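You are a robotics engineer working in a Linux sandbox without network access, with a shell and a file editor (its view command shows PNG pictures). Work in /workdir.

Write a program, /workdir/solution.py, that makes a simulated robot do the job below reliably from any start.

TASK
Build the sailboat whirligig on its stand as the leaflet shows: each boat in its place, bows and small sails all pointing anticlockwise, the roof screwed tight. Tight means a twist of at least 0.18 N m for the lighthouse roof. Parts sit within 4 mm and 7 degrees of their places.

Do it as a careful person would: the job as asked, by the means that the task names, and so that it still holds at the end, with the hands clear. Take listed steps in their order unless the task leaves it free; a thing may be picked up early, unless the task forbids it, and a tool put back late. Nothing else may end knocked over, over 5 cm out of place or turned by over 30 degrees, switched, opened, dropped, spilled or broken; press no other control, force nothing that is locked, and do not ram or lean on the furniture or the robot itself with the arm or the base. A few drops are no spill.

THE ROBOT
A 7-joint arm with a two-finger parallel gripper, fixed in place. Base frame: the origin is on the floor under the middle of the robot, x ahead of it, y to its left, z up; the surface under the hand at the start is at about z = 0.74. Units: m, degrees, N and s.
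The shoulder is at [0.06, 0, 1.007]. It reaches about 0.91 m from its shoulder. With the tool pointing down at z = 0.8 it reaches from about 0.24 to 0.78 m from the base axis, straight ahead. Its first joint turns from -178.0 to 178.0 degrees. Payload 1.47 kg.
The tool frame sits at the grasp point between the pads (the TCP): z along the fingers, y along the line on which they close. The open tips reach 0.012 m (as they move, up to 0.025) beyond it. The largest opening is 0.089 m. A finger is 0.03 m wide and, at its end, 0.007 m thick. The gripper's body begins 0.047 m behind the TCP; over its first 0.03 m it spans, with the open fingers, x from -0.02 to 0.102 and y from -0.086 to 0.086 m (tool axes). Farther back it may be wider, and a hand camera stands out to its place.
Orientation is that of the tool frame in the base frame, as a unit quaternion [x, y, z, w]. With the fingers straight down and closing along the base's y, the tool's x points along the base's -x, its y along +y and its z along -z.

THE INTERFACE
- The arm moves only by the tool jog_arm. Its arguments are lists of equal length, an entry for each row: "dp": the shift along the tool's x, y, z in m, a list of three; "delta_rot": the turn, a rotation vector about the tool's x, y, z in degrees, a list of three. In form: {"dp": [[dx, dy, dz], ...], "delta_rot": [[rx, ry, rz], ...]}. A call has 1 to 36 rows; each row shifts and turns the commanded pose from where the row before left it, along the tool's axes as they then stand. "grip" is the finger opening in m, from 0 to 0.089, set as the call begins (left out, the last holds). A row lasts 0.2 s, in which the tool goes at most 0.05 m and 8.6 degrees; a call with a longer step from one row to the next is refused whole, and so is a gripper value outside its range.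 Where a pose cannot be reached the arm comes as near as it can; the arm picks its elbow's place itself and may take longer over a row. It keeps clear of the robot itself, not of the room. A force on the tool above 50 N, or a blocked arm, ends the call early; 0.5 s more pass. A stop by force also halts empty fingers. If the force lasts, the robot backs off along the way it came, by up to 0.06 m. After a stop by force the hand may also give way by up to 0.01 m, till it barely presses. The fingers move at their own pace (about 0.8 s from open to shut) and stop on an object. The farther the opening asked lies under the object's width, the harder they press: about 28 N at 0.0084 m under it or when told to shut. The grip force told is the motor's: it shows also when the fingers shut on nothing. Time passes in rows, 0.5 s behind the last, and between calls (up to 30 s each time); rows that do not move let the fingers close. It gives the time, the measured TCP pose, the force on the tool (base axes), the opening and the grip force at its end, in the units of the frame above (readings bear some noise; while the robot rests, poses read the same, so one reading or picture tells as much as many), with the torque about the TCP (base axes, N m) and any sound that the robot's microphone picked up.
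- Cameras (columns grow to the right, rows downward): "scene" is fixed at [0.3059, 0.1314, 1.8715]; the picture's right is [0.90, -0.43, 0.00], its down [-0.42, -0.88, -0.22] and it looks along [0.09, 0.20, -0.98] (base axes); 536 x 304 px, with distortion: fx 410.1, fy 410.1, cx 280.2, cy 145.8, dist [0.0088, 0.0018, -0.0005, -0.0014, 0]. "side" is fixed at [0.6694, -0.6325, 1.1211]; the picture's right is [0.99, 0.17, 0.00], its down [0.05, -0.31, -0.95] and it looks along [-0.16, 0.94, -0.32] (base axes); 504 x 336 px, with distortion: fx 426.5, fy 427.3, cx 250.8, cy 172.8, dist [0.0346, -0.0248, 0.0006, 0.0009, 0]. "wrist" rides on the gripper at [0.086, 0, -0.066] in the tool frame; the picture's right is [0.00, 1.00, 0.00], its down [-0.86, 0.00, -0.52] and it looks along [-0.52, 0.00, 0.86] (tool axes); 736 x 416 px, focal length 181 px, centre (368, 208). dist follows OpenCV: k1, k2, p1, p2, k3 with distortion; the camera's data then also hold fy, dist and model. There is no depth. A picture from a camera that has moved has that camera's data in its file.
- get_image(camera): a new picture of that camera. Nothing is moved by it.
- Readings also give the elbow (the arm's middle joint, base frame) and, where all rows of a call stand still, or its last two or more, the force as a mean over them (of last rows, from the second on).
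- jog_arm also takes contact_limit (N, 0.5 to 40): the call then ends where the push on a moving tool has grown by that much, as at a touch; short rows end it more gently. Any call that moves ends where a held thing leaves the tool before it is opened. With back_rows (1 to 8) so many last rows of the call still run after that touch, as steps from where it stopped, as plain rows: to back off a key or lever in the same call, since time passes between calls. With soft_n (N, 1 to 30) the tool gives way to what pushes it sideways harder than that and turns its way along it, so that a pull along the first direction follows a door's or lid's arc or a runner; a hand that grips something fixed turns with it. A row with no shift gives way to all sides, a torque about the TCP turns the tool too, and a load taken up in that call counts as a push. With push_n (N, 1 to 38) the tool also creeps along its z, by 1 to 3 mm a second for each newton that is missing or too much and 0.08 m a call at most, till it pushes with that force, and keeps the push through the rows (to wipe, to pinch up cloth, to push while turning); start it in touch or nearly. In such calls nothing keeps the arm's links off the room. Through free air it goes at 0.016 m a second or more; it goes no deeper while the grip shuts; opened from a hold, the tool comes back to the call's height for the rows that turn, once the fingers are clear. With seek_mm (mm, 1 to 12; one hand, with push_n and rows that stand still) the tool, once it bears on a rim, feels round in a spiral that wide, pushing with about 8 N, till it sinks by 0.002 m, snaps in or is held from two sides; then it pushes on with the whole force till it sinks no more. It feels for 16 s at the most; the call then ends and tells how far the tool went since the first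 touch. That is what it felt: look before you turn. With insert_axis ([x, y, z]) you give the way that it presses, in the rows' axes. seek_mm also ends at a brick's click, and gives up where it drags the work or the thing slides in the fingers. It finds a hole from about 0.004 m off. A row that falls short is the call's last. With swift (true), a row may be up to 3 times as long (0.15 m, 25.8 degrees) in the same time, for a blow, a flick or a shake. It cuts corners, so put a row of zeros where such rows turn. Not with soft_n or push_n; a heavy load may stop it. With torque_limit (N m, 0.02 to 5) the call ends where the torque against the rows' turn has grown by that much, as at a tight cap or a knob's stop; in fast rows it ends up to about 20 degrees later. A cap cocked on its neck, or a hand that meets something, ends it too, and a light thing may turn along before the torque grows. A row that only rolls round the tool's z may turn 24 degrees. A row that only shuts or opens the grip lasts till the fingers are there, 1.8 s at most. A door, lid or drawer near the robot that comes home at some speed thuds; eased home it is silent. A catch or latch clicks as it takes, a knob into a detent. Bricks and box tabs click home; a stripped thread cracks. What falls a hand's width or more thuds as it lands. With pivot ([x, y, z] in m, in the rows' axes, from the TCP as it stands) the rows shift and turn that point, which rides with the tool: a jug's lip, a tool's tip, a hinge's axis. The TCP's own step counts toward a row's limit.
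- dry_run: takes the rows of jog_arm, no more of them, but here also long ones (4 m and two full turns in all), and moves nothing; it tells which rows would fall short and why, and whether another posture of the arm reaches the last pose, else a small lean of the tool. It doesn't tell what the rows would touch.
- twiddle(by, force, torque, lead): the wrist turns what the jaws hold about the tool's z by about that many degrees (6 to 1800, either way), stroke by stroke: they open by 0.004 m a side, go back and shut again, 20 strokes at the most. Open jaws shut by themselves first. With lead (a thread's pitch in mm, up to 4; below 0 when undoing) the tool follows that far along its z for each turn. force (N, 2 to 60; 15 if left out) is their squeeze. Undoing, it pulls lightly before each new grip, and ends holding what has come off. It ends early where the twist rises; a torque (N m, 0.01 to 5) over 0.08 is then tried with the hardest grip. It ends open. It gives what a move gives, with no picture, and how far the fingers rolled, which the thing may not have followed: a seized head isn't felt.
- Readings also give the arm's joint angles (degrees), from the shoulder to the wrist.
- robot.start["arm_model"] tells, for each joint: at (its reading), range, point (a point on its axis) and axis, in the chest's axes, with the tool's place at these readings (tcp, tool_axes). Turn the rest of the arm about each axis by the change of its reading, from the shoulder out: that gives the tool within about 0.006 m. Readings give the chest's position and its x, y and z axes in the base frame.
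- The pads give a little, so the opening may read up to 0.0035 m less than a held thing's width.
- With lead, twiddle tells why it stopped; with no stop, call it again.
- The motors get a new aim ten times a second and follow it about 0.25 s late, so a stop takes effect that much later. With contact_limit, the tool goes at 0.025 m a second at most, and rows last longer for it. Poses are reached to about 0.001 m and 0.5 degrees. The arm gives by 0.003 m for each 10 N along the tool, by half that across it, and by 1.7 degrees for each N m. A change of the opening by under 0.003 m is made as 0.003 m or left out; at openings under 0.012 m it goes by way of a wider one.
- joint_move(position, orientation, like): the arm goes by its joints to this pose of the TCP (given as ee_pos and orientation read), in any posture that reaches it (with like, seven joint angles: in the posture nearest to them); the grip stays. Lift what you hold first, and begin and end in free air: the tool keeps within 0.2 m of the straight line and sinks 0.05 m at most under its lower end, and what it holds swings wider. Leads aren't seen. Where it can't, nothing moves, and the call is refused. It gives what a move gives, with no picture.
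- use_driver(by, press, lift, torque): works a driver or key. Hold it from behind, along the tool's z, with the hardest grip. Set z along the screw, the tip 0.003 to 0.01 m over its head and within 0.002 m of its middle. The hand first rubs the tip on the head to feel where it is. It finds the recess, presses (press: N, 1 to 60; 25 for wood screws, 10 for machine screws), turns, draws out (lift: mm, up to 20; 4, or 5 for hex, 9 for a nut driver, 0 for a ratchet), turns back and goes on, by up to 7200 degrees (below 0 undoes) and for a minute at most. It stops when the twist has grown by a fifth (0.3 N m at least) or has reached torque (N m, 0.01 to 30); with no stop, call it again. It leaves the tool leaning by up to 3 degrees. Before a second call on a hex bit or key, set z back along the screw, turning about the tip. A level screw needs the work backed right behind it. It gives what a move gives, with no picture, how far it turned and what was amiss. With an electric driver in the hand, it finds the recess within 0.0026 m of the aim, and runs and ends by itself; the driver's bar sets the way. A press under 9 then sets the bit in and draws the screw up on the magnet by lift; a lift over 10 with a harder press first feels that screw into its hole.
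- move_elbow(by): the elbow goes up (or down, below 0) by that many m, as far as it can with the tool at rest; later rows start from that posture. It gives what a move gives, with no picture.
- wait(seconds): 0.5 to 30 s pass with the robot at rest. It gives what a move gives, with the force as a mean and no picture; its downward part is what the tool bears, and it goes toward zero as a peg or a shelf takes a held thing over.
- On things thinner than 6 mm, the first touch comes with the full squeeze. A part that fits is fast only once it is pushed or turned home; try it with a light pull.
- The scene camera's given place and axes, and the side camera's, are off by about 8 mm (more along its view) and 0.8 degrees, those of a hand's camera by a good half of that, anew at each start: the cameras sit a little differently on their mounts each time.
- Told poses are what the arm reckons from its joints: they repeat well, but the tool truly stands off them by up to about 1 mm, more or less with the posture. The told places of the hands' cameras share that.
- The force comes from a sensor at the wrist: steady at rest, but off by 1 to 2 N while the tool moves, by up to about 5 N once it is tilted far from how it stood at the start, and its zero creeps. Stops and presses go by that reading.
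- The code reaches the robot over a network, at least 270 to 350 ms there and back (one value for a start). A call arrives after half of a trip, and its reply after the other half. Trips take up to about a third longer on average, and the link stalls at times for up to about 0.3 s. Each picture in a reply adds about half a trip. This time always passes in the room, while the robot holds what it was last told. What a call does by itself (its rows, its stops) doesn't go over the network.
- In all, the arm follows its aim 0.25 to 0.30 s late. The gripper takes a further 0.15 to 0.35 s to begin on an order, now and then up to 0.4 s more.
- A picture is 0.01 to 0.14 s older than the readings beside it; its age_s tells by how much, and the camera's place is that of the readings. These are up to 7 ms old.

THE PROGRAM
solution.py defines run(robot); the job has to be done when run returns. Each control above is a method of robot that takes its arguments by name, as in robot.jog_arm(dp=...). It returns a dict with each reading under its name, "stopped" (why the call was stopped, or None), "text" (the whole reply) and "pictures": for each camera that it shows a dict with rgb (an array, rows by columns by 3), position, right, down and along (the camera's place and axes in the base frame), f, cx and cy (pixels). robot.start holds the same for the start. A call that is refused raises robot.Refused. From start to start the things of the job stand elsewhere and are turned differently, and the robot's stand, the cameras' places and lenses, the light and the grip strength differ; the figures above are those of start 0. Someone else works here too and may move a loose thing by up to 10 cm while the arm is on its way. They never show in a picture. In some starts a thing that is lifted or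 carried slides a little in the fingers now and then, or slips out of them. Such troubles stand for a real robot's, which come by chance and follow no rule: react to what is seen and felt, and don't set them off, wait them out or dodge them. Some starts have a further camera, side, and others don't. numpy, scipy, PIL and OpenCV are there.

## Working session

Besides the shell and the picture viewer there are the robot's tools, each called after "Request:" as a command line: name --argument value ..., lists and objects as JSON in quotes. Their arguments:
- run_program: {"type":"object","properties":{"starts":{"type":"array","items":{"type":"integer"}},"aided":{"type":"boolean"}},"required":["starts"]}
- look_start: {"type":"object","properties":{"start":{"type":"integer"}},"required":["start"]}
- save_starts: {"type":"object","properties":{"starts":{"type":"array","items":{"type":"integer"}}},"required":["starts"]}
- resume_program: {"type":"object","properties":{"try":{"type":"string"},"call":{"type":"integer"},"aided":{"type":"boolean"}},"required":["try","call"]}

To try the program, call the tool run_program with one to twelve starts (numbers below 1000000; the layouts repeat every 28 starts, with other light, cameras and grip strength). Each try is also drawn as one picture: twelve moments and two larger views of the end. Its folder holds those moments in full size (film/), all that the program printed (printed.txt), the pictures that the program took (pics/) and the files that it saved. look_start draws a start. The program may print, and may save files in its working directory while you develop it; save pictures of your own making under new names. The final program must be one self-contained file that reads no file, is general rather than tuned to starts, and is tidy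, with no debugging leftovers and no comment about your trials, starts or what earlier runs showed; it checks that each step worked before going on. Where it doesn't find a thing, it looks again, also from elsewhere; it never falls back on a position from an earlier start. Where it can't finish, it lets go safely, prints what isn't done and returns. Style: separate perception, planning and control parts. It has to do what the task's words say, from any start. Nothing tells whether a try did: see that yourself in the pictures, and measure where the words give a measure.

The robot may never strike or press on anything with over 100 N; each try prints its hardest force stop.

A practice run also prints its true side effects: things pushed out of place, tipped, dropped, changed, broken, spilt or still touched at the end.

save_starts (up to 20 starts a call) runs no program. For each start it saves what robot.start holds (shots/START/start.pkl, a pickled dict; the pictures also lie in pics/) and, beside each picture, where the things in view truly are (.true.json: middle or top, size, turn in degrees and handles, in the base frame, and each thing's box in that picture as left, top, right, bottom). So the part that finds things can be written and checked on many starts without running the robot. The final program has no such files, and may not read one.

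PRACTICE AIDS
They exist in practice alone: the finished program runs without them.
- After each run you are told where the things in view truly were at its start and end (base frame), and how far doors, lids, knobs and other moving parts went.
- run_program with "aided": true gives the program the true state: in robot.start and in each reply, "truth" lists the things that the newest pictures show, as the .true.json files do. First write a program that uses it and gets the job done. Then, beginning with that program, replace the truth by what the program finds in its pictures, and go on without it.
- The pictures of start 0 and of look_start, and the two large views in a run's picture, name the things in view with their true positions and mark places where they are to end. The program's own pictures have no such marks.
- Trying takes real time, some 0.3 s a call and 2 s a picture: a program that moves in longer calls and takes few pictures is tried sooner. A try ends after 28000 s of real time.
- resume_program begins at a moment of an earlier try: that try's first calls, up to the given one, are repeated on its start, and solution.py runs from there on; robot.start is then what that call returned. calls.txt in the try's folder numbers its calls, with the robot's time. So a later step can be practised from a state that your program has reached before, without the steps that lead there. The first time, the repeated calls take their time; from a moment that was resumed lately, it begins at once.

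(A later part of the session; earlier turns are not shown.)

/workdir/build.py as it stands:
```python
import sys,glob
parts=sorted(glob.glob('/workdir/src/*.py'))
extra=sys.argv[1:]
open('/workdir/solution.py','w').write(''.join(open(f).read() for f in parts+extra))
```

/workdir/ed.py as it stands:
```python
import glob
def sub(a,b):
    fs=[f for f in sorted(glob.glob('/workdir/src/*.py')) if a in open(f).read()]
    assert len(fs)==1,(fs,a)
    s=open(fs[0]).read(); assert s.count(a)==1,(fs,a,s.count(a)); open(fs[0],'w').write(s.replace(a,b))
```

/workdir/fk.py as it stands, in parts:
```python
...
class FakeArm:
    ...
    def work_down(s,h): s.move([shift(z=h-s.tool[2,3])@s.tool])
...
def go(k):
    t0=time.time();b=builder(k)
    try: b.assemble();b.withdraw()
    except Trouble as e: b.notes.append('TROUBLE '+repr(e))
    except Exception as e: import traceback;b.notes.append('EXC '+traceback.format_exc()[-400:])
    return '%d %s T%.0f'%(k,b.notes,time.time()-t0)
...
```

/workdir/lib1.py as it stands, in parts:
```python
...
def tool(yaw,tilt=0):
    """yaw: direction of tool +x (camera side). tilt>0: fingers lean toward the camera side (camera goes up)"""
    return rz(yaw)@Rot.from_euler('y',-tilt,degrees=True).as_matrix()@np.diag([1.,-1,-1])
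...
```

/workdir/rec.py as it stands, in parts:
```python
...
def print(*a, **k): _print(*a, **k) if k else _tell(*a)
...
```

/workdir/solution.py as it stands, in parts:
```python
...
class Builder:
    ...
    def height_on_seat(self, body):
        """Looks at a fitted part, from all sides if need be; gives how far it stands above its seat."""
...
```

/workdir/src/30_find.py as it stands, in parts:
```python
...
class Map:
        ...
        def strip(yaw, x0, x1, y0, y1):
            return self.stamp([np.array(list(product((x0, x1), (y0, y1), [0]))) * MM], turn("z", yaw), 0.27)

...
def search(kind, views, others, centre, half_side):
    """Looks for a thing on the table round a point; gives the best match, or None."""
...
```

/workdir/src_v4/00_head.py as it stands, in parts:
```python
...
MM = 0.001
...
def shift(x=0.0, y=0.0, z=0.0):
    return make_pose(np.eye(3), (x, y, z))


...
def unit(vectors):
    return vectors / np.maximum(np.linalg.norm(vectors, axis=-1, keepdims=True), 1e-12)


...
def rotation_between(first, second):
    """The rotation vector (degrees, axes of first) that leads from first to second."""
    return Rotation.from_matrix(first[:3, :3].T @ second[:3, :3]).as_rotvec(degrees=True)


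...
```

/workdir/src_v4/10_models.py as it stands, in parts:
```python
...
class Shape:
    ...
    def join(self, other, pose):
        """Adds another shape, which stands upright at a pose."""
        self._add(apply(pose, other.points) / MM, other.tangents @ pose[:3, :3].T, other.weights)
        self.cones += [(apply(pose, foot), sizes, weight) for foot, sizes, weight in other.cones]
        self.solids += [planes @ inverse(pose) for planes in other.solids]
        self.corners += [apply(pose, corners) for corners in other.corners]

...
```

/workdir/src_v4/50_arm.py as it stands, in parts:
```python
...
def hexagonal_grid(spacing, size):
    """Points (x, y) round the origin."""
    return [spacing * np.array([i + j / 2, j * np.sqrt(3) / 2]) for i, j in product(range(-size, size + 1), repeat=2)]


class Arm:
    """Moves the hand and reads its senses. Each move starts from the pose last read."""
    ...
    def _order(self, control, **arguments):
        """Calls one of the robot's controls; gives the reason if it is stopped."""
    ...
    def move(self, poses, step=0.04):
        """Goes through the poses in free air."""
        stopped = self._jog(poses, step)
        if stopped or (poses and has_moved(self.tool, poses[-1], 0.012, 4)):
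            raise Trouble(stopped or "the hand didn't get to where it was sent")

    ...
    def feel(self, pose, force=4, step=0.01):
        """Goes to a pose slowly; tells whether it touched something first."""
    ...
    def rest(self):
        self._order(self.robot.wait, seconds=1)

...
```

```bash
cd /workdir && awk '($1>=470 && $1<=580)' runs/029_start60/trace.txt | grep -v "move_elbow" | cut -c1-220 | head -40; echo; awk '($1>=410 && $1<=545)' runs/029_start56/trace.txt | grep -v "move_elbow" | cut -c1-220 | head -50
```

```text
 471 1062.8  sight roof True [-1.  -0.1  0. ] [0. 0. 0.] 0.78 1.00
 474 1068.5  sight roof True [-0.2  0.1  0. ] [0. 0. 0.] 0.63 0.93
 476 1071.0  seize roof True off [-0.1  0.6  0.1] [-0.3 -0.4  0.3] bias [-1.   0.1 -0.6] [-0. -3. -0.] w 0.0397 tilt 0 [  2  28 -12 116  10  36  -1]
 479 1077.8  sight stand True [-0.3 -0.3 -0. ] [0. 0. 0.] 0.84 0.68
 479 1077.8  closely stand [-0.3 -0.2  0. ] [0. 0. 0.] 0.90
 479 1077.8  held True [-0.4  0.   0. ] [0. 0. 0.] free [-0.2  0.2  0.1] [-0.1 -0.2 -0. ] 0.78 [ 17 -37  -5 148  -4  69  -3]
 487 1093.8  down taps 4 [5.5 6.3 5.9 0.4] F [0.1, -0.7, 0.0]
 487 1093.8  let go [-0.9 -1.1  0.4] F [0.1, -0.7, 0.0]
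 491 1100.0  sight stand True [ 0.2  0.1 -0. ] [0. 0. 0.] 0.82 0.72
 491 1100.0  mounted roof 0.6 yaw 46.5
 495 1143.5   . twiddle None [ 31 -29 -12 147  -7  62   6] 0.0595 [0.366, 0.0931, 0.9471]
 498 1176.6   . twiddle None [ 22 -28  -4 147  -3  62   3] 0.0595 [0.3665, 0.0934, 0.9462]
 501 1209.4   . twiddle None [ 17 -28   0 147  -1  61   1] 0.0583 [0.3656, 0.0932, 0.9459]
 504 1247.3   . twiddle None [ 30 -29 -12 147  -7  62   6] 0.0583 [0.366, 0.0931, 0.9456]
 507 1263.9   . twiddle the twist at the wrist rose to the torque asked for [ 27 -29  -9 147  -5  61  20] 0.0583 [0.366, 0.093, 0.9459]
 512 1270.9  sight stand True [ 1.8 -0.9  0. ] [ 0.   0.  -1.3] 0.81 0.68
 512 1270.9  mounted roof -2.2 yaw 45.2
 512 1270.9 Trouble: the roof isn't screwed down.
 513 1274.5   . wait None [ 26 -38 -16 140 -10  77  -1] 0.0583 [0.3547, 0.0274, 1.0209]
 517 1282.1   . joint_move None [ 10 -10   0 101   0  89   0] 0.0583 [0.4736, 0.0729, 1.1297]
 541 1337.3  mounted sail 1.6 yaw 46.0
 541 1337.3  mounted sail 1.8 yaw 46.0
 541 1337.3  mounted sail 2.5 yaw 46.0
 541 1337.3  mounted sail 1.3 yaw 46.0
 545 1368.9   . twiddle the twist at the wrist rose to the torque asked for [  5 -29  11 147   6  62  -3] 0.0595 [0.365, 0.0928, 0.948]
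 550 1376.1  sight stand True [ 0.5  0.5 -0. ] [0.  0.  0.4] 0.86 0.72
 550 1376.1  mounted roof -4.3 yaw 46.5
 553 1385.1  sight red hull True [-0.2  0.6  0. ] [0.  0.  0.2] 0.91 0.95
 556 1390.9  sight red hull True [ 0.1  0.2 -0. ] [0.  0.  0.4] 0.81 0.86
 558 1393.4  seize red hull True off [-0.3  0.5 -0.1] [ 0.2 -0.  -0.5] bias [ 0.6 -0.  -1. ] [-0.3 -0.1 -0. ] w 0.036 tilt 0 [-28  28 -13 116  10  38  46]
 562 1406.0    true held red boat hull [1.7 0.5 0.1] 0
 562 1406.0  sight stand True [-1.7 -2.8  0. ] [ 0.   0.  -0.1] 0.72 0.52
 562 1406.0  closely teal arm [1.5 1.6 0. ] [0.  0.  0.1] 0.89
 562 1406.0  held True [-0.7  0.   0. ] [0. 0. 0.] free [ 0.4  0.3 -0.3] [-0.1  0.1 -0. ] 0.90 [  -6    9   30  124   -6   48 -108]
 578 1435.4  down taps 8 [12.3 14.9 15.2  5.2  6.   6.8  5.5  0.2] F [-0.3, 0.5, 1.1]
 578 1435.4  let go [-0.2 -0.6  0.2] [-0.   0.5  0.5] F [-0.3, 0.5, 1.1]

 414 1156.3  sight stand True [-0.2  0.   0. ] [ 0.  0. -0.] 0.41 0.65
 414 1156.3  mounted blue hull -0.4 yaw 28.7
 417 1164.5  sight orange hull True [ 0.9 -0.7  0. ] [ 0.   0.  -0.7] 0.84 0.92
 420 1170.2  sight orange hull True [0.1 0.4 0. ] [ 0.   0.  -0.2] 0.76 0.83
 422 1172.9  seize orange hull True off [ 0.2  0.5 -0.3] [-0.3 -0.1 -0.1] bias [-0.5  0.4  0.4] [-0.2  0.1 -0. ] w 0.036 tilt 0 [  8  51  25  79 -23  55 -32]
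 425 1182.6    true held orange boat hull [-1.7 -0.7  0.8] 0
 425 1182.6  sight stand True [ 0.9 -0.9  0. ] [0. 0. 0.] 0.43 0.73
 425 1182.6  closely teal arm [0.4 0.2 0. ] [0. 0. 0.] 0.92
 425 1182.6  held True [-0.3  0.3  0. ] [0. 0. 0.] free [-0.4 -0.1  0.4] [ 0.1 -0.2  0. ] 0.81 [ 17 -33  39 158  26  52 -84]
 479 1264.9  down taps 27 [18.8  6.2  6.1  6.1  6.   6.1  6.   6.1  6.1  6.8  5.9  6.3  6.1  8.4  6.   8.   5.9  6.1  7.7  6.   7.9 10.2  6.1  6.8  7.7  8.3  8.7] F [-0.4, -3.1, -1.9]
 479 1264.9 Trouble: the orange hull didn't go onto the teal arm.
 480 1266.8   . wait None [ 14 -16  45 152  18  41 -74] 0.036 [0.2476, 0.2901, 0.8421]
 484 1277.5   . joint_move None [ 50 -10   0 101   0  89   0] 0.036 [0.3299, 0.3214, 1.1302]
 487 1287.4  let go [-0.1  0.5  5.9] [-0.5  0.1  0. ] F [-0.1, 0.2, -1.4]
 489 1290.7 set down
 490 1292.5   . wait None [ 33  30  -8 104   5  46 -47] 0.046 [0.5701, 0.2452, 0.8066]
 494 1302.2   . joint_move None [ 29 -10   1 101   0  89   0] 0.046 [0.4242, 0.2096, 1.1298]
 518 1356.6  mounted red hull -1.0 yaw 29.1
 518 1356.6  mounted blue hull -0.6 yaw 29.1
 518 1356.6  mounted sail 0.3 yaw 29.1
 518 1356.6  mounted sail -0.2 yaw 29.1
 518 1356.6  mounted sail 0.1 yaw 29.1
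 518 1356.6  mounted sail 0.3 yaw 29.1
 522 1373.8  sight orange hull True [ 0.  -0.2  0. ] [0.  0.  0.1] 0.84 0.92
 525 1379.3  sight orange hull True [0.2 0.8 0. ] [ 0.  0. -0.] 0.75 0.84
 527 1382.0  seize orange hull True off [ 0.6 -0.  -0.1] [-0.   0.   0.1] bias [-1.1  0.3  0.7] [-0.  0. -0.] w 0.036 tilt 0 [ 22  33   4 105  -3  42 -42]
 530 1391.0    true held orange boat hull [-1.7 -0.1  0.4] 0
 530 1391.0  sight stand True [ 0.2 -0.7  0. ] [ 0.   0.  -0.1] 0.44 0.74
 530 1391.0  closely teal arm [0.4 0.2 0. ] [0. 0. 0.] 0.92
 530 1391.0  held True [-0.7  0.3  0. ] [0. 0. 0.] free [-0.4 -0.1  0.5] [ 0.  -0.3  0. ] 0.80 [ 40 -27  16 158   9  48 -71]
 532 1397.2  down taps 1 [0.6] F [0.0, -0.3, -0.6]
 532 1397.2  let go [-0.1  0.   0.6] [-0.5  0.  -0.1] F [0.0, -0.3, -0.6]
 536 1402.4  sight stand True [ 0.3 -0.3 -0. ] [0. 0. 0.] 0.54 0.74
 536 1402.4  mounted orange hull -0.1 yaw 29.1
 539 1409.4  sight green hull True [-0.6 -1.2 -0. ] [ 0.   0.  -0.1] 0.86 0.95
 542 1415.1  sight green hull True [0.2 0.1 0. ] [0. 0. 0.] 0.79 0.92
 544 1417.7  seize green hull True off [ 0.4  0.4 -0.6] [-0.  -0.3  0.1] bias [-0.5  0.3  1.4] [ 0.3  0.1 -0. ] w 0.036 tilt 0 [ 10  10   8 143  -3  27 -14]
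```

```bash
cd /workdir && cat > taps.py <<'E'
import glob,re,sys
n=0;N=0
for f in sorted(glob.glob('runs/0[23]*/trace.txt')):
    r=f.split('/')[1]
    if r<sys.argv[1]: continue
    name='';true=''
    for l in open(f):
        if m:=re.search(r'seize (.*?) (True|False)',l): name=m[1]
        if m:=re.search(r'true held .*?(\[.*)',l): true=m[1].strip()
        if m:=re.search(r'down taps (\d+) (\[.*?\]) F (.*)',l):
            N+=1
            if int(m[1])>int(sys.argv[2]): n+=1;print(r[:3]+r[9:],l.split()[0],name[:11],re.sub(r'\s+',' ',true),m[1],' '.join('%.0f'%float(x) for x in m[2][1:-1].split()[:34]))
print(n,N)
E
python3 taps.py 023 8 | cut -c1-210; grep "cal " runs/029*/trace.txt | cut -c1-140
```

```text
02416 292 white arm [ 0.2 0.1 -0.4] 0 26 3 3 3 3 3 3 3 3 3 3 3 3 3 3 3 2 4 5 6 6 8 5 6 7 7 6
02425 435 black tower [ 0.1 0.6 -0.3] 0 26 5 5 5 5 5 5 5 5 5 5 5 5 5 5 5 5 5 7 5 5 5 8 10 10 10 11
02425 623 red hull [-0.4 0.5 3.2] 1 26 6 6 6 6 6 6 6 6 8 8 10 10 11 11 15 6 8 9 10 6 6 6 6 6 8 8
02425 783 blue hull [-1.1 -0.9 1.4] 3 31 16 17 17 17 11 7 7 7 7 7 8 10 11 13 17 11 5 7 8 9 11 11 12 7 7 7 8 10 8 9 7
02425 974 sail [0.4 0.2 3. ] 2 27 14 3 3 3 3 3 3 3 3 2 3 3 3 3 2 2 3 2 3 2 2 2 3 3 2 2 2
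02427 100 brass disc [-0. 0.1 0.6] 0 26 59 59 59 59 59 59 59 59 59 59 59 59 59 59 59 59 59 59 60 59 59 60 59 59 59 59
02427 420 black tower [1. 0.2 0.4] 1 30 68 68 68 68 68 68 68 68 68 69 68 54 54 55 54 54 54 55 55 54 54 55 55 54 55 54 55 2 3 2
0248 269 white arm [ 1.5 0.1 -1.4] 0 30 55 55 56 42 34 36 37 40 42 44 46 47 47 48 50 47 47 49 50 52 53 56 55 55 56 56 56 56 47 47
02534 250 gallery dis [ 0.5 -1.1 0.5] 0 33 44 44 44 44 44 43 44 35 35 37 36 35 35 35 35 38 40 41 44 43 44 44 44 43 43 42 44 44 44 44 43 43 44
02534 375 gallery dis [-0.8 -1.1 -0.2] 0 37 44 44 44 44 44 41 44 44 44 42 44 35 35 35 35 35 35 36 38 35 36 37 35 35 35 35 35 35 36 35 35 37 37 38
02534 463 red hull [-1.7 -1. 0.1] 1 9 14 13 15 6 5 6 6 5 0
02534 701 sail [-1.8 -1. 31.6] 2 26 32 32 32 33 32 33 33 33 34 34 34 34 35 35 35 36 36 36 36 36 37 37 37 37 38 38
02534 864 sail [-2.8 -0.6 1.3] 1 26 12 3 2 2 2 2 2 2 2 2 2 2 2 2 2 2 2 2 2 2 2 2 2 2 2 2
02534 1057 sail [-0.7 -0.5 7.4] 2 37 22 22 22 21 22 22 20 22 20 21 22 8 8 8 8 8 8 8 8 8 8 8 8 8 8 8 8 8 8 8 8 8 8 8
02534 1123 sail [-0.5 -0.6 8.3] 1 29 22 22 21 8 8 8 8 8 8 8 8 8 9 8 8 8 8 8 8 8 8 8 8 8 8 8 8 8 8
02539 258 gallery dis [-0.1 -0.4 0.1] 0 13 33 33 33 33 33 36 33 33 33 33 33 8 0
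02539 303 lantern bea [ 0.7 -0.8 -0.2] 1 15 24 24 24 24 24 24 24 24 24 24 24 24 24 7 1
02542 81 brass disc [-0.6 0.2 -0.1] 0 18 61 63 66 68 68 65 68 67 68 68 68 41 40 43 41 41 40 -3
02542 158 teal arm [-0.2 -1.3 0.4] 0 17 60 64 65 65 65 65 63 65 65 58 60 61 62 63 64 65 -3
02542 195 white arm [-0.9 -0.4 0.5] 0 11 46 47 47 47 47 47 47 48 48 51 -3
02842 215 gallery dis [-0.4 -0.8 -0.1] 0 26 32 33 33 34 34 33 33 34 34 32 33 33 33 33 33 34 33 33 33 33 33 34 36 33 33 33
02842 311 red hull [-0.9 -0.1 -0.4] 0 13 5 5 5 5 5 5 6 5 3 7 5 6 0
02842 480 sail [-4.1 -0.5 -0.1] 16 26 16 16 16 16 16 16 16 16 16 16 16 16 16 16 16 16 16 16 16 16 16 16 16 16 16 16
02842 542 sail [-5.4 -0.9 -0.6] 17 26 16 16 16 16 16 16 16 16 16 16 16 16 16 16 16 16 16 16 16 16 16 16 16 16 16 16
02842 652 sail [-1. -0.2 7. ] 26 26 19 19 19 20 19 19 19 19 19 19 19 20 19 20 20 19 19 19 19 19 19 19 19 20 19 19
02842 714 sail [-0.1 -0.8 12.9] 26 26 18 18 18 18 18 18 18 18 18 18 18 18 18 18 18 18 18 18 18 18 18 18 18 18 18 18
02842 832 sail [-3.2 -1. 0.3] 15 26 16 16 16 16 16 16 16 16 16 16 16 16 15 16 16 16 16 16 16 16 16 16 16 15 15 15
02842 894 sail [-4.9 -0.3 -1.1] 15 26 16 16 16 16 16 16 16 16 16 16 16 16 16 16 16 16 16 16 16 16 16 16 16 16 16 16
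02956 234 white arm [-1.3 -1.1 0.6] 0 11 47 47 47 48 47 47 47 47 47 47 -0
02956 390 red hull [ 0.2 0.3 -0.1] 0 9 14 14 14 14 15 14 15 14 0
02956 479 orange hull [-1.7 -0.7 0.8] 0 27 19 6 6 6 6 6 6 6 6 7 6 6 6 8 6 8 6 6 8 6 8 10 6 7 8 8 9
02957 136 white tower [-0.2 -0.4 7.1] 1 18 44 36 38 40 42 43 45 46 49 49 32 21 24 10 12 15 17 -2
02957 314 blue hull [-0.1 -0.1 0. ] 0 27 18 4 4 4 4 4 4 4 4 4 4 4 4 6 4 4 4 4 4 5 5 8 6 7 7 8 7
02957 380 green hull [ 0.8 -0. 0.5] 0 9 14 13 14 14 15 14 15 14 1
02959 76 brass disc [-0. 1.2 0.3] 0 15 28 29 28 28 4 7 7 9 9 8 10 10 11 7 -2
02960 165 white tower [ 2.3 -0.2 -0.1] 0 28 92 88 83 84 86 87 88 88 89 89 91 90 84 82 84 86 87 88 89 89 90 90 92 92 93 93 93 93
02960 402 black tower [ 2.2 -0.7 -0.3] 0 22 77 75 77 77 76 77 68 68 68 68 68 51 45 47 47 48 48 49 50 41 30 0
02960 441 gallery dis [ 1.5 0.1 -0.1] 0 12 41 34 33 34 37 38 39 41 42 42 42 0
02960 619 blue hull [ 2. -0.6 0.2] 0 11 15 14 14 14 14 15 14 15 14 14 0
02961 75 brass disc [-0.1 0.6 0.8] 0 14 30 30 26 27 22 23 24 27 20 19 20 21 21 -1
02961 598 sail [ 0.1 0.2 -0.7] 0 26 4 2 2 3 3 2 2 2 2 2 2 2 2 2 2 2 2 2 2 2 2 2 2 2 3 2
41 290
runs/029_start56/trace.txt:  35  110.6 cal [-0.314 -0.037 -0.109] [ 2.341  0.571 -1.832] []
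runs/029_start57/trace.txt:  34  103.0 cal [0.276 0.255 0.303] [-0.346 -2.338  2.798] []
runs/029_start58/trace.txt:  34  110.2 cal [0.255 0.06  0.054] [-0.016  2.552  4.711] []
runs/029_start59/trace.txt:  34  107.8 cal [-0.249  0.033  0.003] [1.842 1.593 6.247] []
runs/029_start60/trace.txt:  34  105.0 cal [-0.4    0.187 -0.122] [ 0.449 -0.425  8.037] ['sail']
runs/029_start61/trace.txt:  35  111.5 cal [ 0.128  0.072 -0.147] [3.355 3.265 3.166] []
```

```bash
cd /workdir && cat mkstate.py exp/e14.py | cut -c1-220; sed -n 105,116p runs/029_start60/calls.txt | cut -c1-200; sed -n 423,434p runs/029_start56/calls.txt | cut -c1-200
```

```text
# writes exp/state.py: the scene of a run at a call, for resumed experiments
import sys,pickle,base64
from lg import *
R=Run(sys.argv[1]);c=int(sys.argv[2])
e=next(e for e in R.L if e['call']>c or 'pic' not in e)
st=pickle.load(open('/workdir/shots/%d/start.pkl'%(R.k%28),'rb'))
d=dict(bodies=[(n,p.tolist(),h,m) for n,p,h,m in e['bodies']],error=e['error'].tolist(),grey=e['grey'].tolist(),table=e['table'].tolist(),ground=e.get('ground',e['table']).tolist(),clutter=e['clutter'].round(3).tolist(),
  start={k:st[k] for k in ('arm_model','chest axes','chest position')})
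open('exp/state.py','w').write('''
_STATE = %r
def _restore(robot, call=%d):
    for k, v in _STATE['start'].items(): robot.start.setdefault(k, v)
    b = Builder(robot); s = b.scene; K = {k.name: k for k in Scene.SEARCH_ORDER + [SAIL]}; _N[0] = call
    s.bodies = [Body(K[n], np.array(p), h, _JOINTS[m], _JOINTS[m] in LEAFLET_JOINTS) for n, p, h, m in _STATE['bodies']]
    s.table, s.ground, s.clutter = np.float32(_STATE['table']), np.float32(_STATE['ground']), np.array(_STATE['clutter']).reshape(-1, 3)
    s.held_as_seen = None if _STATE['seen'] is None else np.array(_STATE['seen'])
    c = b.arm.camera; c.error = np.array(_STATE['error']); c.correction = twist(c.error); c.grey = np.float32(_STATE['grey'])
    b.calibrated = True; b.roof_tight = bool(s.at(HULL_JOINTS[0]))
    return b
'''%(d,c))
def _run(robot):
    b = _restore(robot)
    try: b.assemble(); b.withdraw()
    except Trouble as t:
        _tell('Trouble', t); b.withdraw(); b.build()
    _tell('open', b.open_steps())
105 294.9 s jog_arm
106 295.2 s get_image
107 297.8 s jog_arm
108 302.5 s jog_arm
109 302.9 s get_image
110 306.2 s jog_arm
111 308.3 s jog_arm
112 309.8 s jog_arm
113 311.7 s jog_arm
114 313.2 s jog_arm
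115 315.4 s jog_arm
116 316.9 s jog_arm
423 1175.7 s jog_arm
424 1182.6 s jog_arm
425 1182.9 s get_image
426 1186.0 s jog_arm
427 1187.5 s jog_arm
428 1189.0 s jog_arm
429 1191.8 s jog_arm
430 1193.2 s jog_arm
431 1194.8 s jog_arm
432 1196.2 s jog_arm
433 1197.7 s jog_arm
434 1199.2 s jog_arm
```

```bash
cd /workdir && cat > exp/e15.py <<'E'

def run(robot):
    np.set_printoptions(suppress=True, precision=2, linewidth=200)
    arm = Arm(robot); L = {}
    rd = arm._read
    def _read(reply): L.update(reply); rd(reply)
    arm._read = _read
    arm.rest(); F0, T0, start = np.array(L['force']), np.array(L['ft_torque']), arm.tool
    def show(tag):
        a = np.array(L['force']) - F0
        arm._order(robot.wait, seconds=0.5)
        print(tag, 'd', (arm.tool - start)[:3, 3] / MM, 'rot', rotation_between(start, arm.tool), 'F', a, np.array(L['force']) - F0, 'T', (np.array(L['ft_torque']) - T0) * 10)
    goal = shift(z=-0.09) @ start
    place = np.zeros(2)
    for i in range(14):
        hit = arm.feel(shift(*place) @ goal, 3, 2 * MM); show('tap %s' % hit)
        if not hit: break
        F = (np.array(L['force']) - F0)[:2]
        place = place + unit(F) * (0.5 * MM + 0.15 * MM * np.linalg.norm(F))
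        arm.move([shift(*place, (arm.tool - start)[2, 3] + MM) @ start]); show('  moved')
E
python3 build.py exp/e15.py
```

```text
(no output)
```

Request:
resume_program --try "029_start60" --call 110 --aided true

```text
start 60: the program ran to its end; ended at 326 s after 8 calls; force stops 0; side effects: wg tower is still touched; picture: runs/030_start60/film.png
truly, at the start (base frame, m): whirligig stand middle [0.366, 0.091, 0.834], turned 45.0 degrees; brass bearing disc middle [0.528, 0.01, 0.744], turned -68.0 degrees; teal cross arm middle [0.47, 0.21, 0.756], turned 0.0 degrees; white cross arm middle [0.623, 0.262, 0.756], turned 3.0 degrees; red boat hull middle [0.454, -0.356, 0.752], turned -94.0 degrees; wooden sail middle [0.419, 0.449, 0.81], turned -113.0 degrees; blue boat hull middle [0.418, -0.508, 0.752], turned -37.0 degrees; wooden sail middle [0.483, 0.421, 0.81], turned -113.0 degrees; orange boat hull middle [0.368, -0.215, 0.752], turned 69.0 degrees; wooden sail middle [0.547, 0.394, 0.81], turned -113.0 degrees; green boat hull middle [0.618, -0.506, 0.752], turned 114.0 degrees; wooden sail middle [0.611, 0.366, 0.81], turned -113.0 degrees; white tower piece middle [0.583, -0.168, 0.762], turned -67.0 degrees; black tower piece middle [0.463, -0.248, 0.757], turned -156.0 degrees; gallery disc middle [0.68, -0.233, 0.744], turned 18.0 degrees; lantern bead middle [0.385, -0.318, 0.751], turned 123.0 degrees
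truly, at the end (base frame, m): whirligig stand middle [0.366, 0.091, 0.834], turned 45.0 degrees; brass bearing disc middle [0.366, 0.091, 0.784], turned -53.0 degrees; teal cross arm middle [0.366, 0.091, 0.804], turned 46.0 degrees; white cross arm middle [0.366, 0.091, 0.804], turned -45.0 degrees; red boat hull middle [0.454, -0.356, 0.752], turned -94.0 degrees; wooden sail middle [0.419, 0.449, 0.81], turned -113.0 degrees; blue boat hull middle [0.418, -0.508, 0.752], turned -37.0 degrees; wooden sail middle [0.483, 0.421, 0.81], turned -113.0 degrees; orange boat hull middle [0.368, -0.215, 0.752], turned 69.0 degrees; wooden sail middle [0.547, 0.394, 0.81], turned -113.0 degrees; green boat hull middle [0.618, -0.506, 0.752], turned 114.0 degrees; wooden sail middle [0.611, 0.366, 0.81], turned -113.0 degrees; white tower piece middle [0.366, 0.091, 0.865], turned -37.0 degrees; black tower piece middle [0.463, -0.248, 0.757], turned -156.0 degrees; gallery disc middle [0.68, -0.233, 0.744], turned 18.0 degrees; lantern bead middle [0.385, -0.318, 0.751], turned 123.0 degrees
tap True d [ 0.8  0.4 -6.8] rot [0. 0. 0.] F [-0.3 -0.1  0.6] [ 0.  -0.2  0.2] T [ 0.1  0.  -0.1]
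  moved d [-0.1 -0.8 -5.8] rot [0. 0. 0.] F [ 0.   0.  -0.3] [ 0.  -0.1 -0.4] T [ 0.1 -0.1 -0.1]
tap False d [ -0.6  -0.9 -91.7] rot [0. 0. 0.] F [ 0.3  0.  -0.1] [0.2 0.  0. ] T [ 0.   0.3 -0.1]
```

```bash
cd /workdir && cat > exp/e15.py <<'E'

def run(robot):
    np.set_printoptions(suppress=True, precision=2, linewidth=200)
    arm = Arm(robot); L = {}
    rd = arm._read
    def _read(reply): L.update(reply); rd(reply)
    arm._read = _read
    arm.rest(); F0, T0, start = np.array(L['force']), np.array(L['ft_torque']), arm.tool
    def show(tag):
        a = np.array(L['force']) - F0
        arm._order(robot.wait, seconds=0.5)
        st = [t['centre'] for t in robot.get_image(camera='wrist')['truth'] if 'stand' in t['name']]
        print(tag, 'd', (arm.tool - start)[:3, 3] / MM, 'F', a, np.array(L['force']) - F0, 'T', (np.array(L['ft_torque']) - T0) * 10, st)
    c = np.array([-0.6, -1.0]) * MM
    arm.move([shift(*c) @ start])
    hit = arm.feel(shift(*c, -0.018) @ start, 3, 2 * MM); show('in %s' % hit)
    for d, lim in (((1, 0), 3), ((2, 0), 3), ((2, 0), 8), ((-1, 0), 3), ((-2, 0), 3), ((-2, 0), 8), ((0, 1.5), 3), ((0, 1.5), 8), ((0, -1.5), 3)):
        p = c + np.array(d) * MM
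        arm.move([shift(*c, -0.018) @ start, shift(*p, -0.016) @ start]); show('at %s' % (d,))
        hit = arm.feel(shift(*p, -0.05) @ start, lim, 2 * MM); show('   tap %d %s' % (lim, hit))
E
python3 build.py exp/e15.py
```

```text
(no output)
```

Request:
resume_program --try "029_start60" --call 110 --aided true

```text
start 60: the program ran to its end; ended at 394 s after 59 calls; force stops 0; side effects: wg tower is still touched; picture: runs/031_start60/film.png
truly, at the start (base frame, m): whirligig stand middle [0.366, 0.091, 0.834], turned 45.0 degrees; brass bearing disc middle [0.528, 0.01, 0.744], turned -68.0 degrees; teal cross arm middle [0.47, 0.21, 0.756], turned 0.0 degrees; white cross arm middle [0.623, 0.262, 0.756], turned 3.0 degrees; red boat hull middle [0.454, -0.356, 0.752], turned -94.0 degrees; wooden sail middle [0.419, 0.449, 0.81], turned -113.0 degrees; blue boat hull middle [0.418, -0.508, 0.752], turned -37.0 degrees; wooden sail middle [0.483, 0.421, 0.81], turned -113.0 degrees; orange boat hull middle [0.368, -0.215, 0.752], turned 69.0 degrees; wooden sail middle [0.547, 0.394, 0.81], turned -113.0 degrees; green boat hull middle [0.618, -0.506, 0.752], turned 114.0 degrees; wooden sail middle [0.611, 0.366, 0.81], turned -113.0 degrees; white tower piece middle [0.583, -0.168, 0.762], turned -67.0 degrees; black tower piece middle [0.463, -0.248, 0.757], turned -156.0 degrees; gallery disc middle [0.68, -0.233, 0.744], turned 18.0 degrees; lantern bead middle [0.385, -0.318, 0.751], turned 123.0 degrees
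truly, at the end (base frame, m): whirligig stand middle [0.366, 0.091, 0.834], turned 45.0 degrees; brass bearing disc middle [0.366, 0.091, 0.784], turned -53.0 degrees; teal cross arm middle [0.366, 0.091, 0.804], turned 46.0 degrees; white cross arm middle [0.366, 0.091, 0.804], turned -45.0 degrees; red boat hull middle [0.454, -0.356, 0.752], turned -94.0 degrees; wooden sail middle [0.419, 0.449, 0.81], turned -113.0 degrees; blue boat hull middle [0.418, -0.508, 0.752], turned -37.0 degrees; wooden sail middle [0.483, 0.421, 0.81], turned -113.0 degrees; orange boat hull middle [0.368, -0.215, 0.752], turned 69.0 degrees; wooden sail middle [0.547, 0.394, 0.81], turned -113.0 degrees; green boat hull middle [0.618, -0.506, 0.752], turned 114.0 degrees; wooden sail middle [0.611, 0.366, 0.81], turned -113.0 degrees; white tower piece middle [0.366, 0.091, 0.907], turned -39.0 degrees; black tower piece middle [0.463, -0.248, 0.757], turned -156.0 degrees; gallery disc middle [0.68, -0.233, 0.744], turned 18.0 degrees; lantern bead middle [0.385, -0.318, 0.751], turned 123.0 degrees
in False d [ -1.7  -1.  -18. ] F [ 0.8 -0.1  0. ] [ 0.7 -0.3 -0.2] T [ 0.   0.  -0.1] [[0.366, 0.091, 0.834]]
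at (1, 0) d [  0.6  -1.3 -16.3] F [-1.4  0.  -0.5] [-1.4  0.1 -0.4] T [ 0.2  0.4 -0.1] [[0.366, 0.091, 0.834]]
   tap 3 True d [ -0.1  -1.  -35. ] F [-0.2 -0.1  0. ] [ 0.  -0.2 -0.1] T [0.1 0.3 0. ] [[0.366, 0.091, 0.834]]
at (2, 0) d [  2.   -1.  -15.7] F [-2.   0.2 -0.7] [-1.8  0.  -0.6] T [0.  0.9 0. ] [[0.366, 0.091, 0.834]]
   tap 3 True d [  1.9  -0.9 -22.5] F [-0.1 -0.4 -0.3] [ 0.  -0.2 -0.2] T [ 0.  -0.2 -0.1] [[0.366, 0.091, 0.834]]
at (2, 0) d [  1.5  -1.1 -16.1] F [ 0.   0.2 -0.1] [-0.2  0.2 -0.3] T [-0.2  0.2 -0.1] [[0.366, 0.091, 0.834]]
   tap 8 True d [  0.7  -0.9 -30.3] F [-2.  -0.3 -1.1] [-2.6 -0.4 -0.8] T [0.2 0.9 0. ] [[0.366, 0.091, 0.834]]
at (-1, 0) d [ -0.4  -1.4 -15.5] F [ 1.9 -0.5 -0.6] [ 0.6 -0.6  0.1] T [ 0.7  0.1 -0.1] [[0.366, 0.091, 0.834]]
   tap 3 True d [ -1.7  -1.4 -45.4] F [ 1.6  0.4 -0.4] [ 2.9  0.3 -0.2] T [ 0.4 -0.5 -0.1] [[0.366, 0.091, 0.834]]
at (-2, 0) d [ -2.8  -1.4 -15.3] F [ 2.3  0.  -0.5] [ 2.4 -0.5  0.1] T [ 0.2 -0.8 -0.1] [[0.366, 0.091, 0.834]]
   tap 3 True d [ -2.6  -1.6 -24.4] F [ 1.2 -0.6 -0.4] [ 2.7 -0.3 -0.6] T [ 0.2 -1.   0. ] [[0.366, 0.091, 0.834]]
at (-2, 0) d [ -2.9  -0.9 -16.6] F [ 1.1 -0.4  0.2] [ 1.5 -0.3  0.1] T [-0.1 -0.6  0. ] [[0.366, 0.091, 0.834]]
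   tap 8 False d [ -1.5  -1.  -50. ] F [ 3.4 -2.8  1.4] [ 3.6 -2.8  1. ] T [-0.3 -0.2 -0.1] [[0.366, 0.091, 0.834]]
at (0, 1.5) d [ -2.2  -0.6 -17.1] F [ 1.9 -4.3 -1.5] [ 1.7 -4.2 -1.1] T [-1.4 -1.1 -0.2] [[0.366, 0.091, 0.834]]
   tap 3 True d [ -2.2  -0.6 -19.2] F [ 1.1 -3.1 -0.6] [ 1.1 -3.  -0.6] T [-0.9 -0.9 -0.2] [[0.366, 0.091, 0.834]]
at (0, 1.5) d [ -1.1   0.  -17.2] F [-0.3 -6.6 -2.2] [-0.5 -6.7 -1.9] T [-2.5 -0.4 -0.1] [[0.366, 0.091, 0.834]]
   tap 8 False d [ -0.8   0.  -47.5] F [-1.8 -8.5  2.4] [-1.8 -8.4  2.1] T [-1.8 -0.6 -0.1] [[0.366, 0.091, 0.834]]
at (0, -1.5) d [  0.   -0.2 -16.7] F [-1.7 -1.7 -0.8] [-1.9 -1.9 -0.8] T [-0.2  0.6 -0.1] [[0.366, 0.091, 0.834]]
   tap 3 True d [ -0.8  -1.  -49.4] F [0.2 0.4 0.4] [0.1 0.3 0.2] T [ 0.8  0.1 -0.1] [[0.366, 0.091, 0.834]]
```

```bash
cd /workdir && for f in runs/02[3-9]*/trace.txt; do grep -A12 "down taps \(2[5-9]\|3[0-9]\)" $f | grep "down taps\|mounted\|Trouble" | sed -E 's/\[[^]]*\] F.*//' | awk -v r=$(echo $f | cut -d/ -f2) '{$2=""; printf "%s%s", (/down taps (2[5-9]|3[0-9])/ ? "\n" r " " : " |"), $0}' | cut -c1-200; done | grep -v "^$" | head -40; sed -n '/^def hull_shape/,/^def /p;/^def arm_shape/,/^def /p;/^def stand_shape/,/^def /p' src/10_models.py
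```

```text
024_start16 292  down taps 26 |302  mounted white arm 0.2 yaw 25.2 |317  down taps 1
024_start25 435  down taps 26 |439  mounted black tower piece 0.6 yaw 52.1 |452  down taps 1
024_start25 623  down taps 26 |627  mounted red hull -0.7 yaw 51.8 |638  Trouble: INJECTED blue hull at [ 0.57 -0.38 1.02]. |667  mounted sail -0.8 yaw 52.0
024_start25 783  down taps 31 |787  mounted blue hull -0.8 yaw 52.2 |804  down taps 3
024_start25 974  down taps 27 |978  mounted sail -2.9 yaw 51.8 |989  Trouble: INJECTED sail at [0.53 0.4 0.95].
024_start27 100  down taps 26 |104  mounted brass disc -0.7 yaw 0.0
024_start27 420  down taps 30 |424  mounted black tower piece 2.7 yaw 67.5 |449  down taps 7
024_start8 269  down taps 30 |273  mounted white arm 1.7 yaw 48.1 |284  Trouble: INJECTED white tower piece at [ 0.61 -0.06 0.98]. |313  mounted sail 3.2 yaw 48.3 |313  mounted sail -4.5 yaw 48.3
025_start34 250  down taps 33 |250  Trouble: the gallery disc didn't go onto the stand. |289  mounted sail -0.8 yaw 26.6 |289  mounted sail -0.6 yaw 26.6 |289  mounted sail 1.1 yaw 26.6 |289  mounted 
025_start34 375  down taps 37 |379  mounted gallery disc -2.5 yaw 26.4 |392  down taps 1
025_start34 701  down taps 26 |701  Trouble: the sail didn't go onto the red hull.
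025_start34 864  down taps 26 |868  mounted sail 0.4 yaw 25.5 |879  Trouble: INJECTED sail at [0.6 0.39 0.97].
025_start34 1057  down taps 37 |1057  Trouble: the sail didn't go onto the orange hull.
025_start34 1123  down taps 29 |1161  mounted red hull -8.0 yaw 25.4 |1161  mounted orange hull -0.6 yaw 25.4 |1161  mounted green hull -2.9 yaw 25.4 |1161  mounted sail -0.7 yaw 25.4 |1161  mounted s
028_start42 215  down taps 26 |219  mounted gallery disc -0.5 yaw 25.5 |232  down taps 1
028_start42 480  down taps 26 |480  Trouble: the sail didn't go onto the green hull.
028_start42 542  down taps 26 |581  mounted red hull -5.0 yaw 26.9 |581  mounted blue hull -1.4 yaw 26.9 |581  mounted orange hull -1.0 yaw 26.9 |581  mounted green hull -1.7 yaw 26.9 |581  mounted sa
028_start42 652  down taps 26 |652  Trouble: the sail didn't go onto the green hull.
028_start42 714  down taps 26 |754  mounted red hull -4.9 yaw 26.9 |754  mounted blue hull -1.3 yaw 26.9 |754  mounted orange hull -0.5 yaw 26.9 |754  mounted green hull -1.9 yaw 26.9
028_start42 832  down taps 26 |832  Trouble: the sail didn't go onto the green hull.
028_start42 894  down taps 26 |933  mounted red hull -4.7 yaw 26.8 |933  mounted blue hull -1.5 yaw 26.8 |933  mounted orange hull -0.6 yaw 26.8 |933  mounted green hull -1.9 yaw 26.8 |933  mounted sa
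029_start56 479  down taps 27 |479  Trouble: the orange hull didn't go onto the teal arm. |518  mounted red hull -1.0 yaw 29.1 |518  mounted blue hull -0.6 yaw 29.1 |518  mounted sail 0.3 yaw 29.1 |51
029_start57 314  down taps 27 |318  mounted blue hull -0.1 yaw -54.3 |331  down taps 1
029_start60 165  down taps 28 |165  Trouble: the white tower piece didn't go onto the stand. |204  mounted sail 2.3 yaw 45.7 |204  mounted sail 1.7 yaw 45.7 |204  mounted sail 0.8 yaw 45.7
029_start61 598  down taps 26 |602  mounted sail 2.5 yaw 69.4
def stand_shape():
    shape = Shape().cone(65, 0, 65, 12, weight=0.3).cone(20, 12, 20, 40, weight=0.3)
    shape.cone(4, 40, 4, 186).ring(3, 188, weight=2)
    return shape.ring(65, 12, weight=0.5).ring(20, 40)


def arm_shape(notch_on_top):
def arm_shape(notch_on_top):
    shape = Shape(Shape())
    bottom, top = (0, 9) if notch_on_top else (9, 18)
    for end in (-1, 1):
        shape.prism(rectangle(14.5 * end, 140 * end, 14), 0, 18)
        shape.underside.line([(14.5 * end, -14, 0), (140 * end, -14, 0), (140 * end, 14, 0),
                              (14.5 * end, 14, 0)], spacing=4)
        shape.underside.line([(-14.5, 14 * end, bottom), (14.5, 14 * end, bottom)])
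        shape.line([(14.5 * end, -14, 18), (140 * end, -14, 18), (140 * end, 14, 18),
                    (14.5 * end, 14, 18)], spacing=4)
        shape.cone(4, 18, 4, 33, x=122 * end).ring(4, 33, x=122 * end)
        if notch_on_top:
            shape.line([(14.5 * end, -14, 18), (14.5 * end, 14, 18)], weight=0.5)
        shape.line([(-14.5, 14 * end, top), (14.5, 14 * end, top)])
    return shape.prism(rectangle(-14.5, 14.5, 14), bottom, top).ring(4.5, top, weight=2)


def hull_shape():
def hull_shape():
    underside = Shape().loop(rectangle(-14.5, 14.5, 18), 0)     # the groove, the keel line and the white stripe
    for z in (0, 5, 10):
        underside.loop(HULL_OUTLINE, z, weight=0.6)
    shape = Shape(underside).prism(HULL_OUTLINE, 0, 24).loop(HULL_OUTLINE, 24, weight=0.6)
    return shape.ring(5, 24, weight=2).loop(rectangle(13.8, 38.2, 3.2), 24, weight=2, spacing=2)


def sail_shape():
```

```bash
cd /workdir && cat > p1.py <<'E'
from ed import sub
sub('''        self.opening, self.angles = reply["gripper_width"], np.array(reply["joint angles"])
''','''        self.opening, self.angles = reply["gripper_width"], np.array(reply["joint angles"])
        self.force = np.array(reply["force"])
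''')
sub('''        """Lowers a held part to a height. Where it catches, it taps round the place where it got deepest."""
        start, place, deepest, ledge = self.tool, np.zeros(2), np.zeros(2), np.inf
        untried, taps = [], 0
        while self.feel(shift(*place, height - 1.5 * MM - start[2, 3]) @ start, 3, 2 * MM):
            level, taps = self.tool[2, 3], taps + 1
            if level < ledge - 2.5 * MM:
                untried, taps = [step + place for step in hexagonal_grid(0.8 * MM, 6) if step.any()], 0
            if level < ledge - 0.6 * MM:
                deepest, ledge = place, level
            if level < height + 2 * MM or taps > 24:
                return
            place = untried.pop(np.argmin(np.linalg.norm(np.array(untried) - deepest, axis=1)))
            self.move([shift(z=2 * MM) @ self.tool, shift(*place, level + 2 * MM - start[2, 3]) @ start])
''','''        """Lowers a held part to a height, or as near to it as it will go.

        Where the part rubs, the hand gives way to the push. Where it stands on a ledge, the hand
        taps round the place where it got deepest, and ends there if nothing helps.
        """
        def pose_at(place, level):
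            return shift(*place, level - start[2, 3]) @ start

        start, unloaded = self.tool, self.force
        place, deepest, ledge, untried, taps = np.zeros(2), np.zeros(2), np.inf, [], 0
        while self.feel(pose_at(place, height - 1.5 * MM), 3, 2 * MM):
            level, push, taps = self.tool[2, 3], (self.force - unloaded)[:2], taps + 1
            if level < ledge - 2.5 * MM:
                untried, taps = [step + place for step in hexagonal_grid(0.8 * MM, 6) if step.any()], 0
            if level < ledge - 0.6 * MM:
                deepest, ledge = place, level
            if level < height + 2 * MM or taps > 28:
                return
            if taps == 28:
                place = deepest
            elif np.linalg.norm(push) > 1.2 and taps % 2 == 0:
                place = place + 0.8 * MM * unit(push)
            else:
                place = untried.pop(np.argmin(np.linalg.norm(np.array(untried) - deepest, axis=1)))
            clear = min(level, ledge + 0.6 * MM) + 2 * MM
            self.move([shift(z=clear - level) @ self.tool, pose_at(place, clear)])
''')
E
python3 p1.py; cat > exp/e15.py <<'E'

def run(robot):
    np.set_printoptions(suppress=True, precision=1, linewidth=200)
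    arm = Arm(robot); start = arm.tool; T = []
    fe = arm.feel
    def feel(*a):
        r = fe(*a); T.append('%.0f(%.1f)' % ((arm.tool - start)[2, 3] / MM, np.linalg.norm(arm.force[:2]))); return r
    arm.feel = feel
    for d in OFFS:
        arm.move([shift(z=start[2, 3] - arm.tool[2, 3]) @ arm.tool, shift(*np.array(d) * MM) @ start], 0.02); T.clear()
        arm.work_down(start[2, 3] - DEPTH); print(d, len(T), ' '.join(T))
OFFS = [(0, 0), (1, 0), (1, 1), (0, 1), (-1.5, 0.5), (-2, -2), (0, 0)]; DEPTH = 0.09
E
python3 build.py exp/e15.py; grep -n "force" exp/state.py | head -2 | cut -c1-80; grep -n "force" fk.py fk2.py | head -5 | cut -c1-160
```

```text
(no output)
```

Request:
resume_program --try "029_start60" --call 110 --aided true

```text
start 60: the program ran to its end; ended at 654 s after 185 calls; force stops 0; side effects: wg tower is still touched; picture: runs/032_start60/film.png
truly, at the start (base frame, m): whirligig stand middle [0.366, 0.091, 0.834], turned 45.0 degrees; brass bearing disc middle [0.528, 0.01, 0.744], turned -68.0 degrees; teal cross arm middle [0.47, 0.21, 0.756], turned 0.0 degrees; white cross arm middle [0.623, 0.262, 0.756], turned 3.0 degrees; red boat hull middle [0.454, -0.356, 0.752], turned -94.0 degrees; wooden sail middle [0.419, 0.449, 0.81], turned -113.0 degrees; blue boat hull middle [0.418, -0.508, 0.752], turned -37.0 degrees; wooden sail middle [0.483, 0.421, 0.81], turned -113.0 degrees; orange boat hull middle [0.368, -0.215, 0.752], turned 69.0 degrees; wooden sail middle [0.547, 0.394, 0.81], turned -113.0 degrees; green boat hull middle [0.618, -0.506, 0.752], turned 114.0 degrees; wooden sail middle [0.611, 0.366, 0.81], turned -113.0 degrees; white tower piece middle [0.583, -0.168, 0.762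], turned -67.0 degrees; black tower piece middle [0.463, -0.248, 0.757], turned -156.0 degrees; gallery disc middle [0.68, -0.233, 0.744], turned 18.0 degrees; lantern bead middle [0.385, -0.318, 0.751], turned 123.0 degrees
truly, at the end (base frame, m): whirligig stand middle [0.367, 0.091, 0.834], turned 45.0 degrees; brass bearing disc middle [0.367, 0.091, 0.784], turned -53.0 degrees; teal cross arm middle [0.366, 0.091, 0.804], turned 46.0 degrees; white cross arm middle [0.366, 0.091, 0.804], turned -45.0 degrees; red boat hull middle [0.454, -0.356, 0.752], turned -94.0 degrees; wooden sail middle [0.419, 0.449, 0.81], turned -113.0 degrees; blue boat hull middle [0.418, -0.508, 0.752], turned -37.0 degrees; wooden sail middle [0.483, 0.421, 0.81], turned -113.0 degrees; orange boat hull middle [0.368, -0.215, 0.752], turned 69.0 degrees; wooden sail middle [0.547, 0.394, 0.81], turned -113.0 degrees; green boat hull middle [0.618, -0.506, 0.752], turned 114.0 degrees; wooden sail middle [0.611, 0.366, 0.81], turned -113.0 degrees; white tower piece middle [0.366, 0.091, 0.865], turned -40.0 degrees; black tower piece middle [0.463, -0.248, 0.757], turned -156.0 degrees; gallery disc middle [0.68, -0.233, 0.744], turned 18.0 degrees; lantern bead middle [0.385, -0.318, 0.751], turned 123.0 degrees
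(0, 0) 9 -7(0.6) -7(0.5) -6(0.4) -16(0.6) -15(0.2) -16(0.9) -15(0.2) -59(0.6) -91(0.6)
(1, 0) 13 -6(0.4) -15(0.4) -15(0.5) -15(2.8) -15(0.1) -15(0.6) -15(0.0) -25(0.4) -24(0.3) -30(0.3) -32(3.2) -43(3.4) -93(0.4)
(1, 1) 13 -6(0.3) -6(0.3) -6(0.1) -7(0.3) -7(0.5) -40(0.4) -38(1.1) -40(2.9) -39(4.1) -39(3.2) -48(0.4) -58(0.9) -92(0.4)
(0, 1) 18 -6(0.3) -6(0.4) -6(0.3) -6(0.6) -6(0.4) -7(0.8) -18(0.6) -53(0.1) -52(0.9) -52(3.3) -53(3.0) -52(5.7) -53(7.1) -53(6.6) -58(0.7) -68(1.7) -75(4.1) -91(0.3)
(-1.5, 0.5) 27 -6(0.1) -6(0.3) -6(0.1) -6(0.3) -6(0.0) -6(0.2) -7(2.6) -6(0.1) -6(0.2) -6(0.2) -6(0.3) -6(0.1) -15(0.4) -15(0.9) -15(0.4) -15(0.7) -15(2.7) -14(3.1) -14(3.4) -13(3.1) -14(3.7) -15(0.9) -15(2.8) -15(3.8) -15(2.7) -25(1.8) -92(0.3)
(-2, -2) 5 -14(1.1) -15(0.7) -21(1.9) -42(1.6) -91(0.7)
(0, 0) 7 -6(0.6) -5(0.5) -5(0.1) -14(0.1) -15(0.5) -50(1.0) -90(3.2)
```

```bash
cd /workdir && for f in runs/02[2-9]*/trace.txt; do grep "mounted roof\|twiddle" $f | awk -v r=$(echo $f | cut -d/ -f2) 'BEGIN{printf "%s ",r} /mounted/{printf "m%s ",$5} /twiddle/{z=$NF; gsub(/]/,"",z); printf "%s%s ",(/rose/?"T":""),substr(z,4)} END{print ""}'; done | cut -c1-150; awk '($1>=33 && $1<=40)' runs/029_start60/trace.txt | cut -c1-200 | head
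```

```text
022_start10 m0.6 469 461 449 438 T438 m-4.4 
022_start13 m-0.1 467 
022_start17 
022_start18 m0.7 474 467 457 45 T441 m-4.5 
022_start21 m-0.3 48 467 462 455 T456 m-5.1 
022_start24 m-0.2 471 
022_start6 m-0.3 475 464 459 456 T46 m-5.2 
022_start7 m0.1 476 466 461 452 T453 m-5.5 
023_start12 
023_start14 
023_start19 
023_start2 
023_start26 
023_start4 
024_start13 m0.2 473 466 459 451 T442 m-4.3 
024_start16 m0.8 475 466 455 443 T444 m-3.6 
024_start23 
024_start25 m0.2 48 464 452 449 T456 m-5.0 
024_start27 m1.4 469 466 455 447 T448 m-3.5 
024_start8 
025_start30 m-0.2 466 458 449 446 T449 m-4.6 
025_start34 m-0.3 471 46 454 446 T447 m-5.6 
025_start39 m0.4 478 468 457 451 T452 m-3.8 
025_start42 m0.1 472 458 446 436 T435 m-5.7 
026_start30 
027_start30 
028_start39 m0.8 475 474 462 454 T453 m-5.4 
028_start42 m-0.1 468 456 454 446 T447 m-3.8 
028_start45 m-0.1 469 457 448 44 437 T44 m-4.9 
028_start47 m0.2 471 463 456 449 T452 m-4.7 
029_start56 m0.7 467 453 441 435 T434 m-3.8 
029_start57 m0.8 477 463 456 451 T455 m-3.4 
029_start58 m0.1 475 462 453 451 T452 m-4.7 
029_start59 m1.1 473 468 459 454 T455 m-3.6 
029_start60 m0.6 471 462 459 456 T459 m-2.2 T48 m-4.3 
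029_start61 m-0.0 483 474 467 457 T462 m-4.4 
  34  105.0 cal [-0.4    0.187 -0.122] [ 0.449 -0.425  8.037] ['sail']
  37  142.9  sight brass disc True [-1.  -0.7  0. ] [0. 0. 0.] 0.90 0.92
  40  148.7  sight brass disc True [-1.3  0.4  0. ] [0. 0. 0.] 0.91 0.73
```

```bash
cd /workdir && python3 - <<'E'
from ed import sub
sub("self.height_on_seat(roof) > -2.5 * MM","self.height_on_seat(roof) > -2 * MM")
E
python3 build.py rec.py && python3 -c "import ast;ast.parse(open('solution.py').read())"
```

```text
(no output)
```

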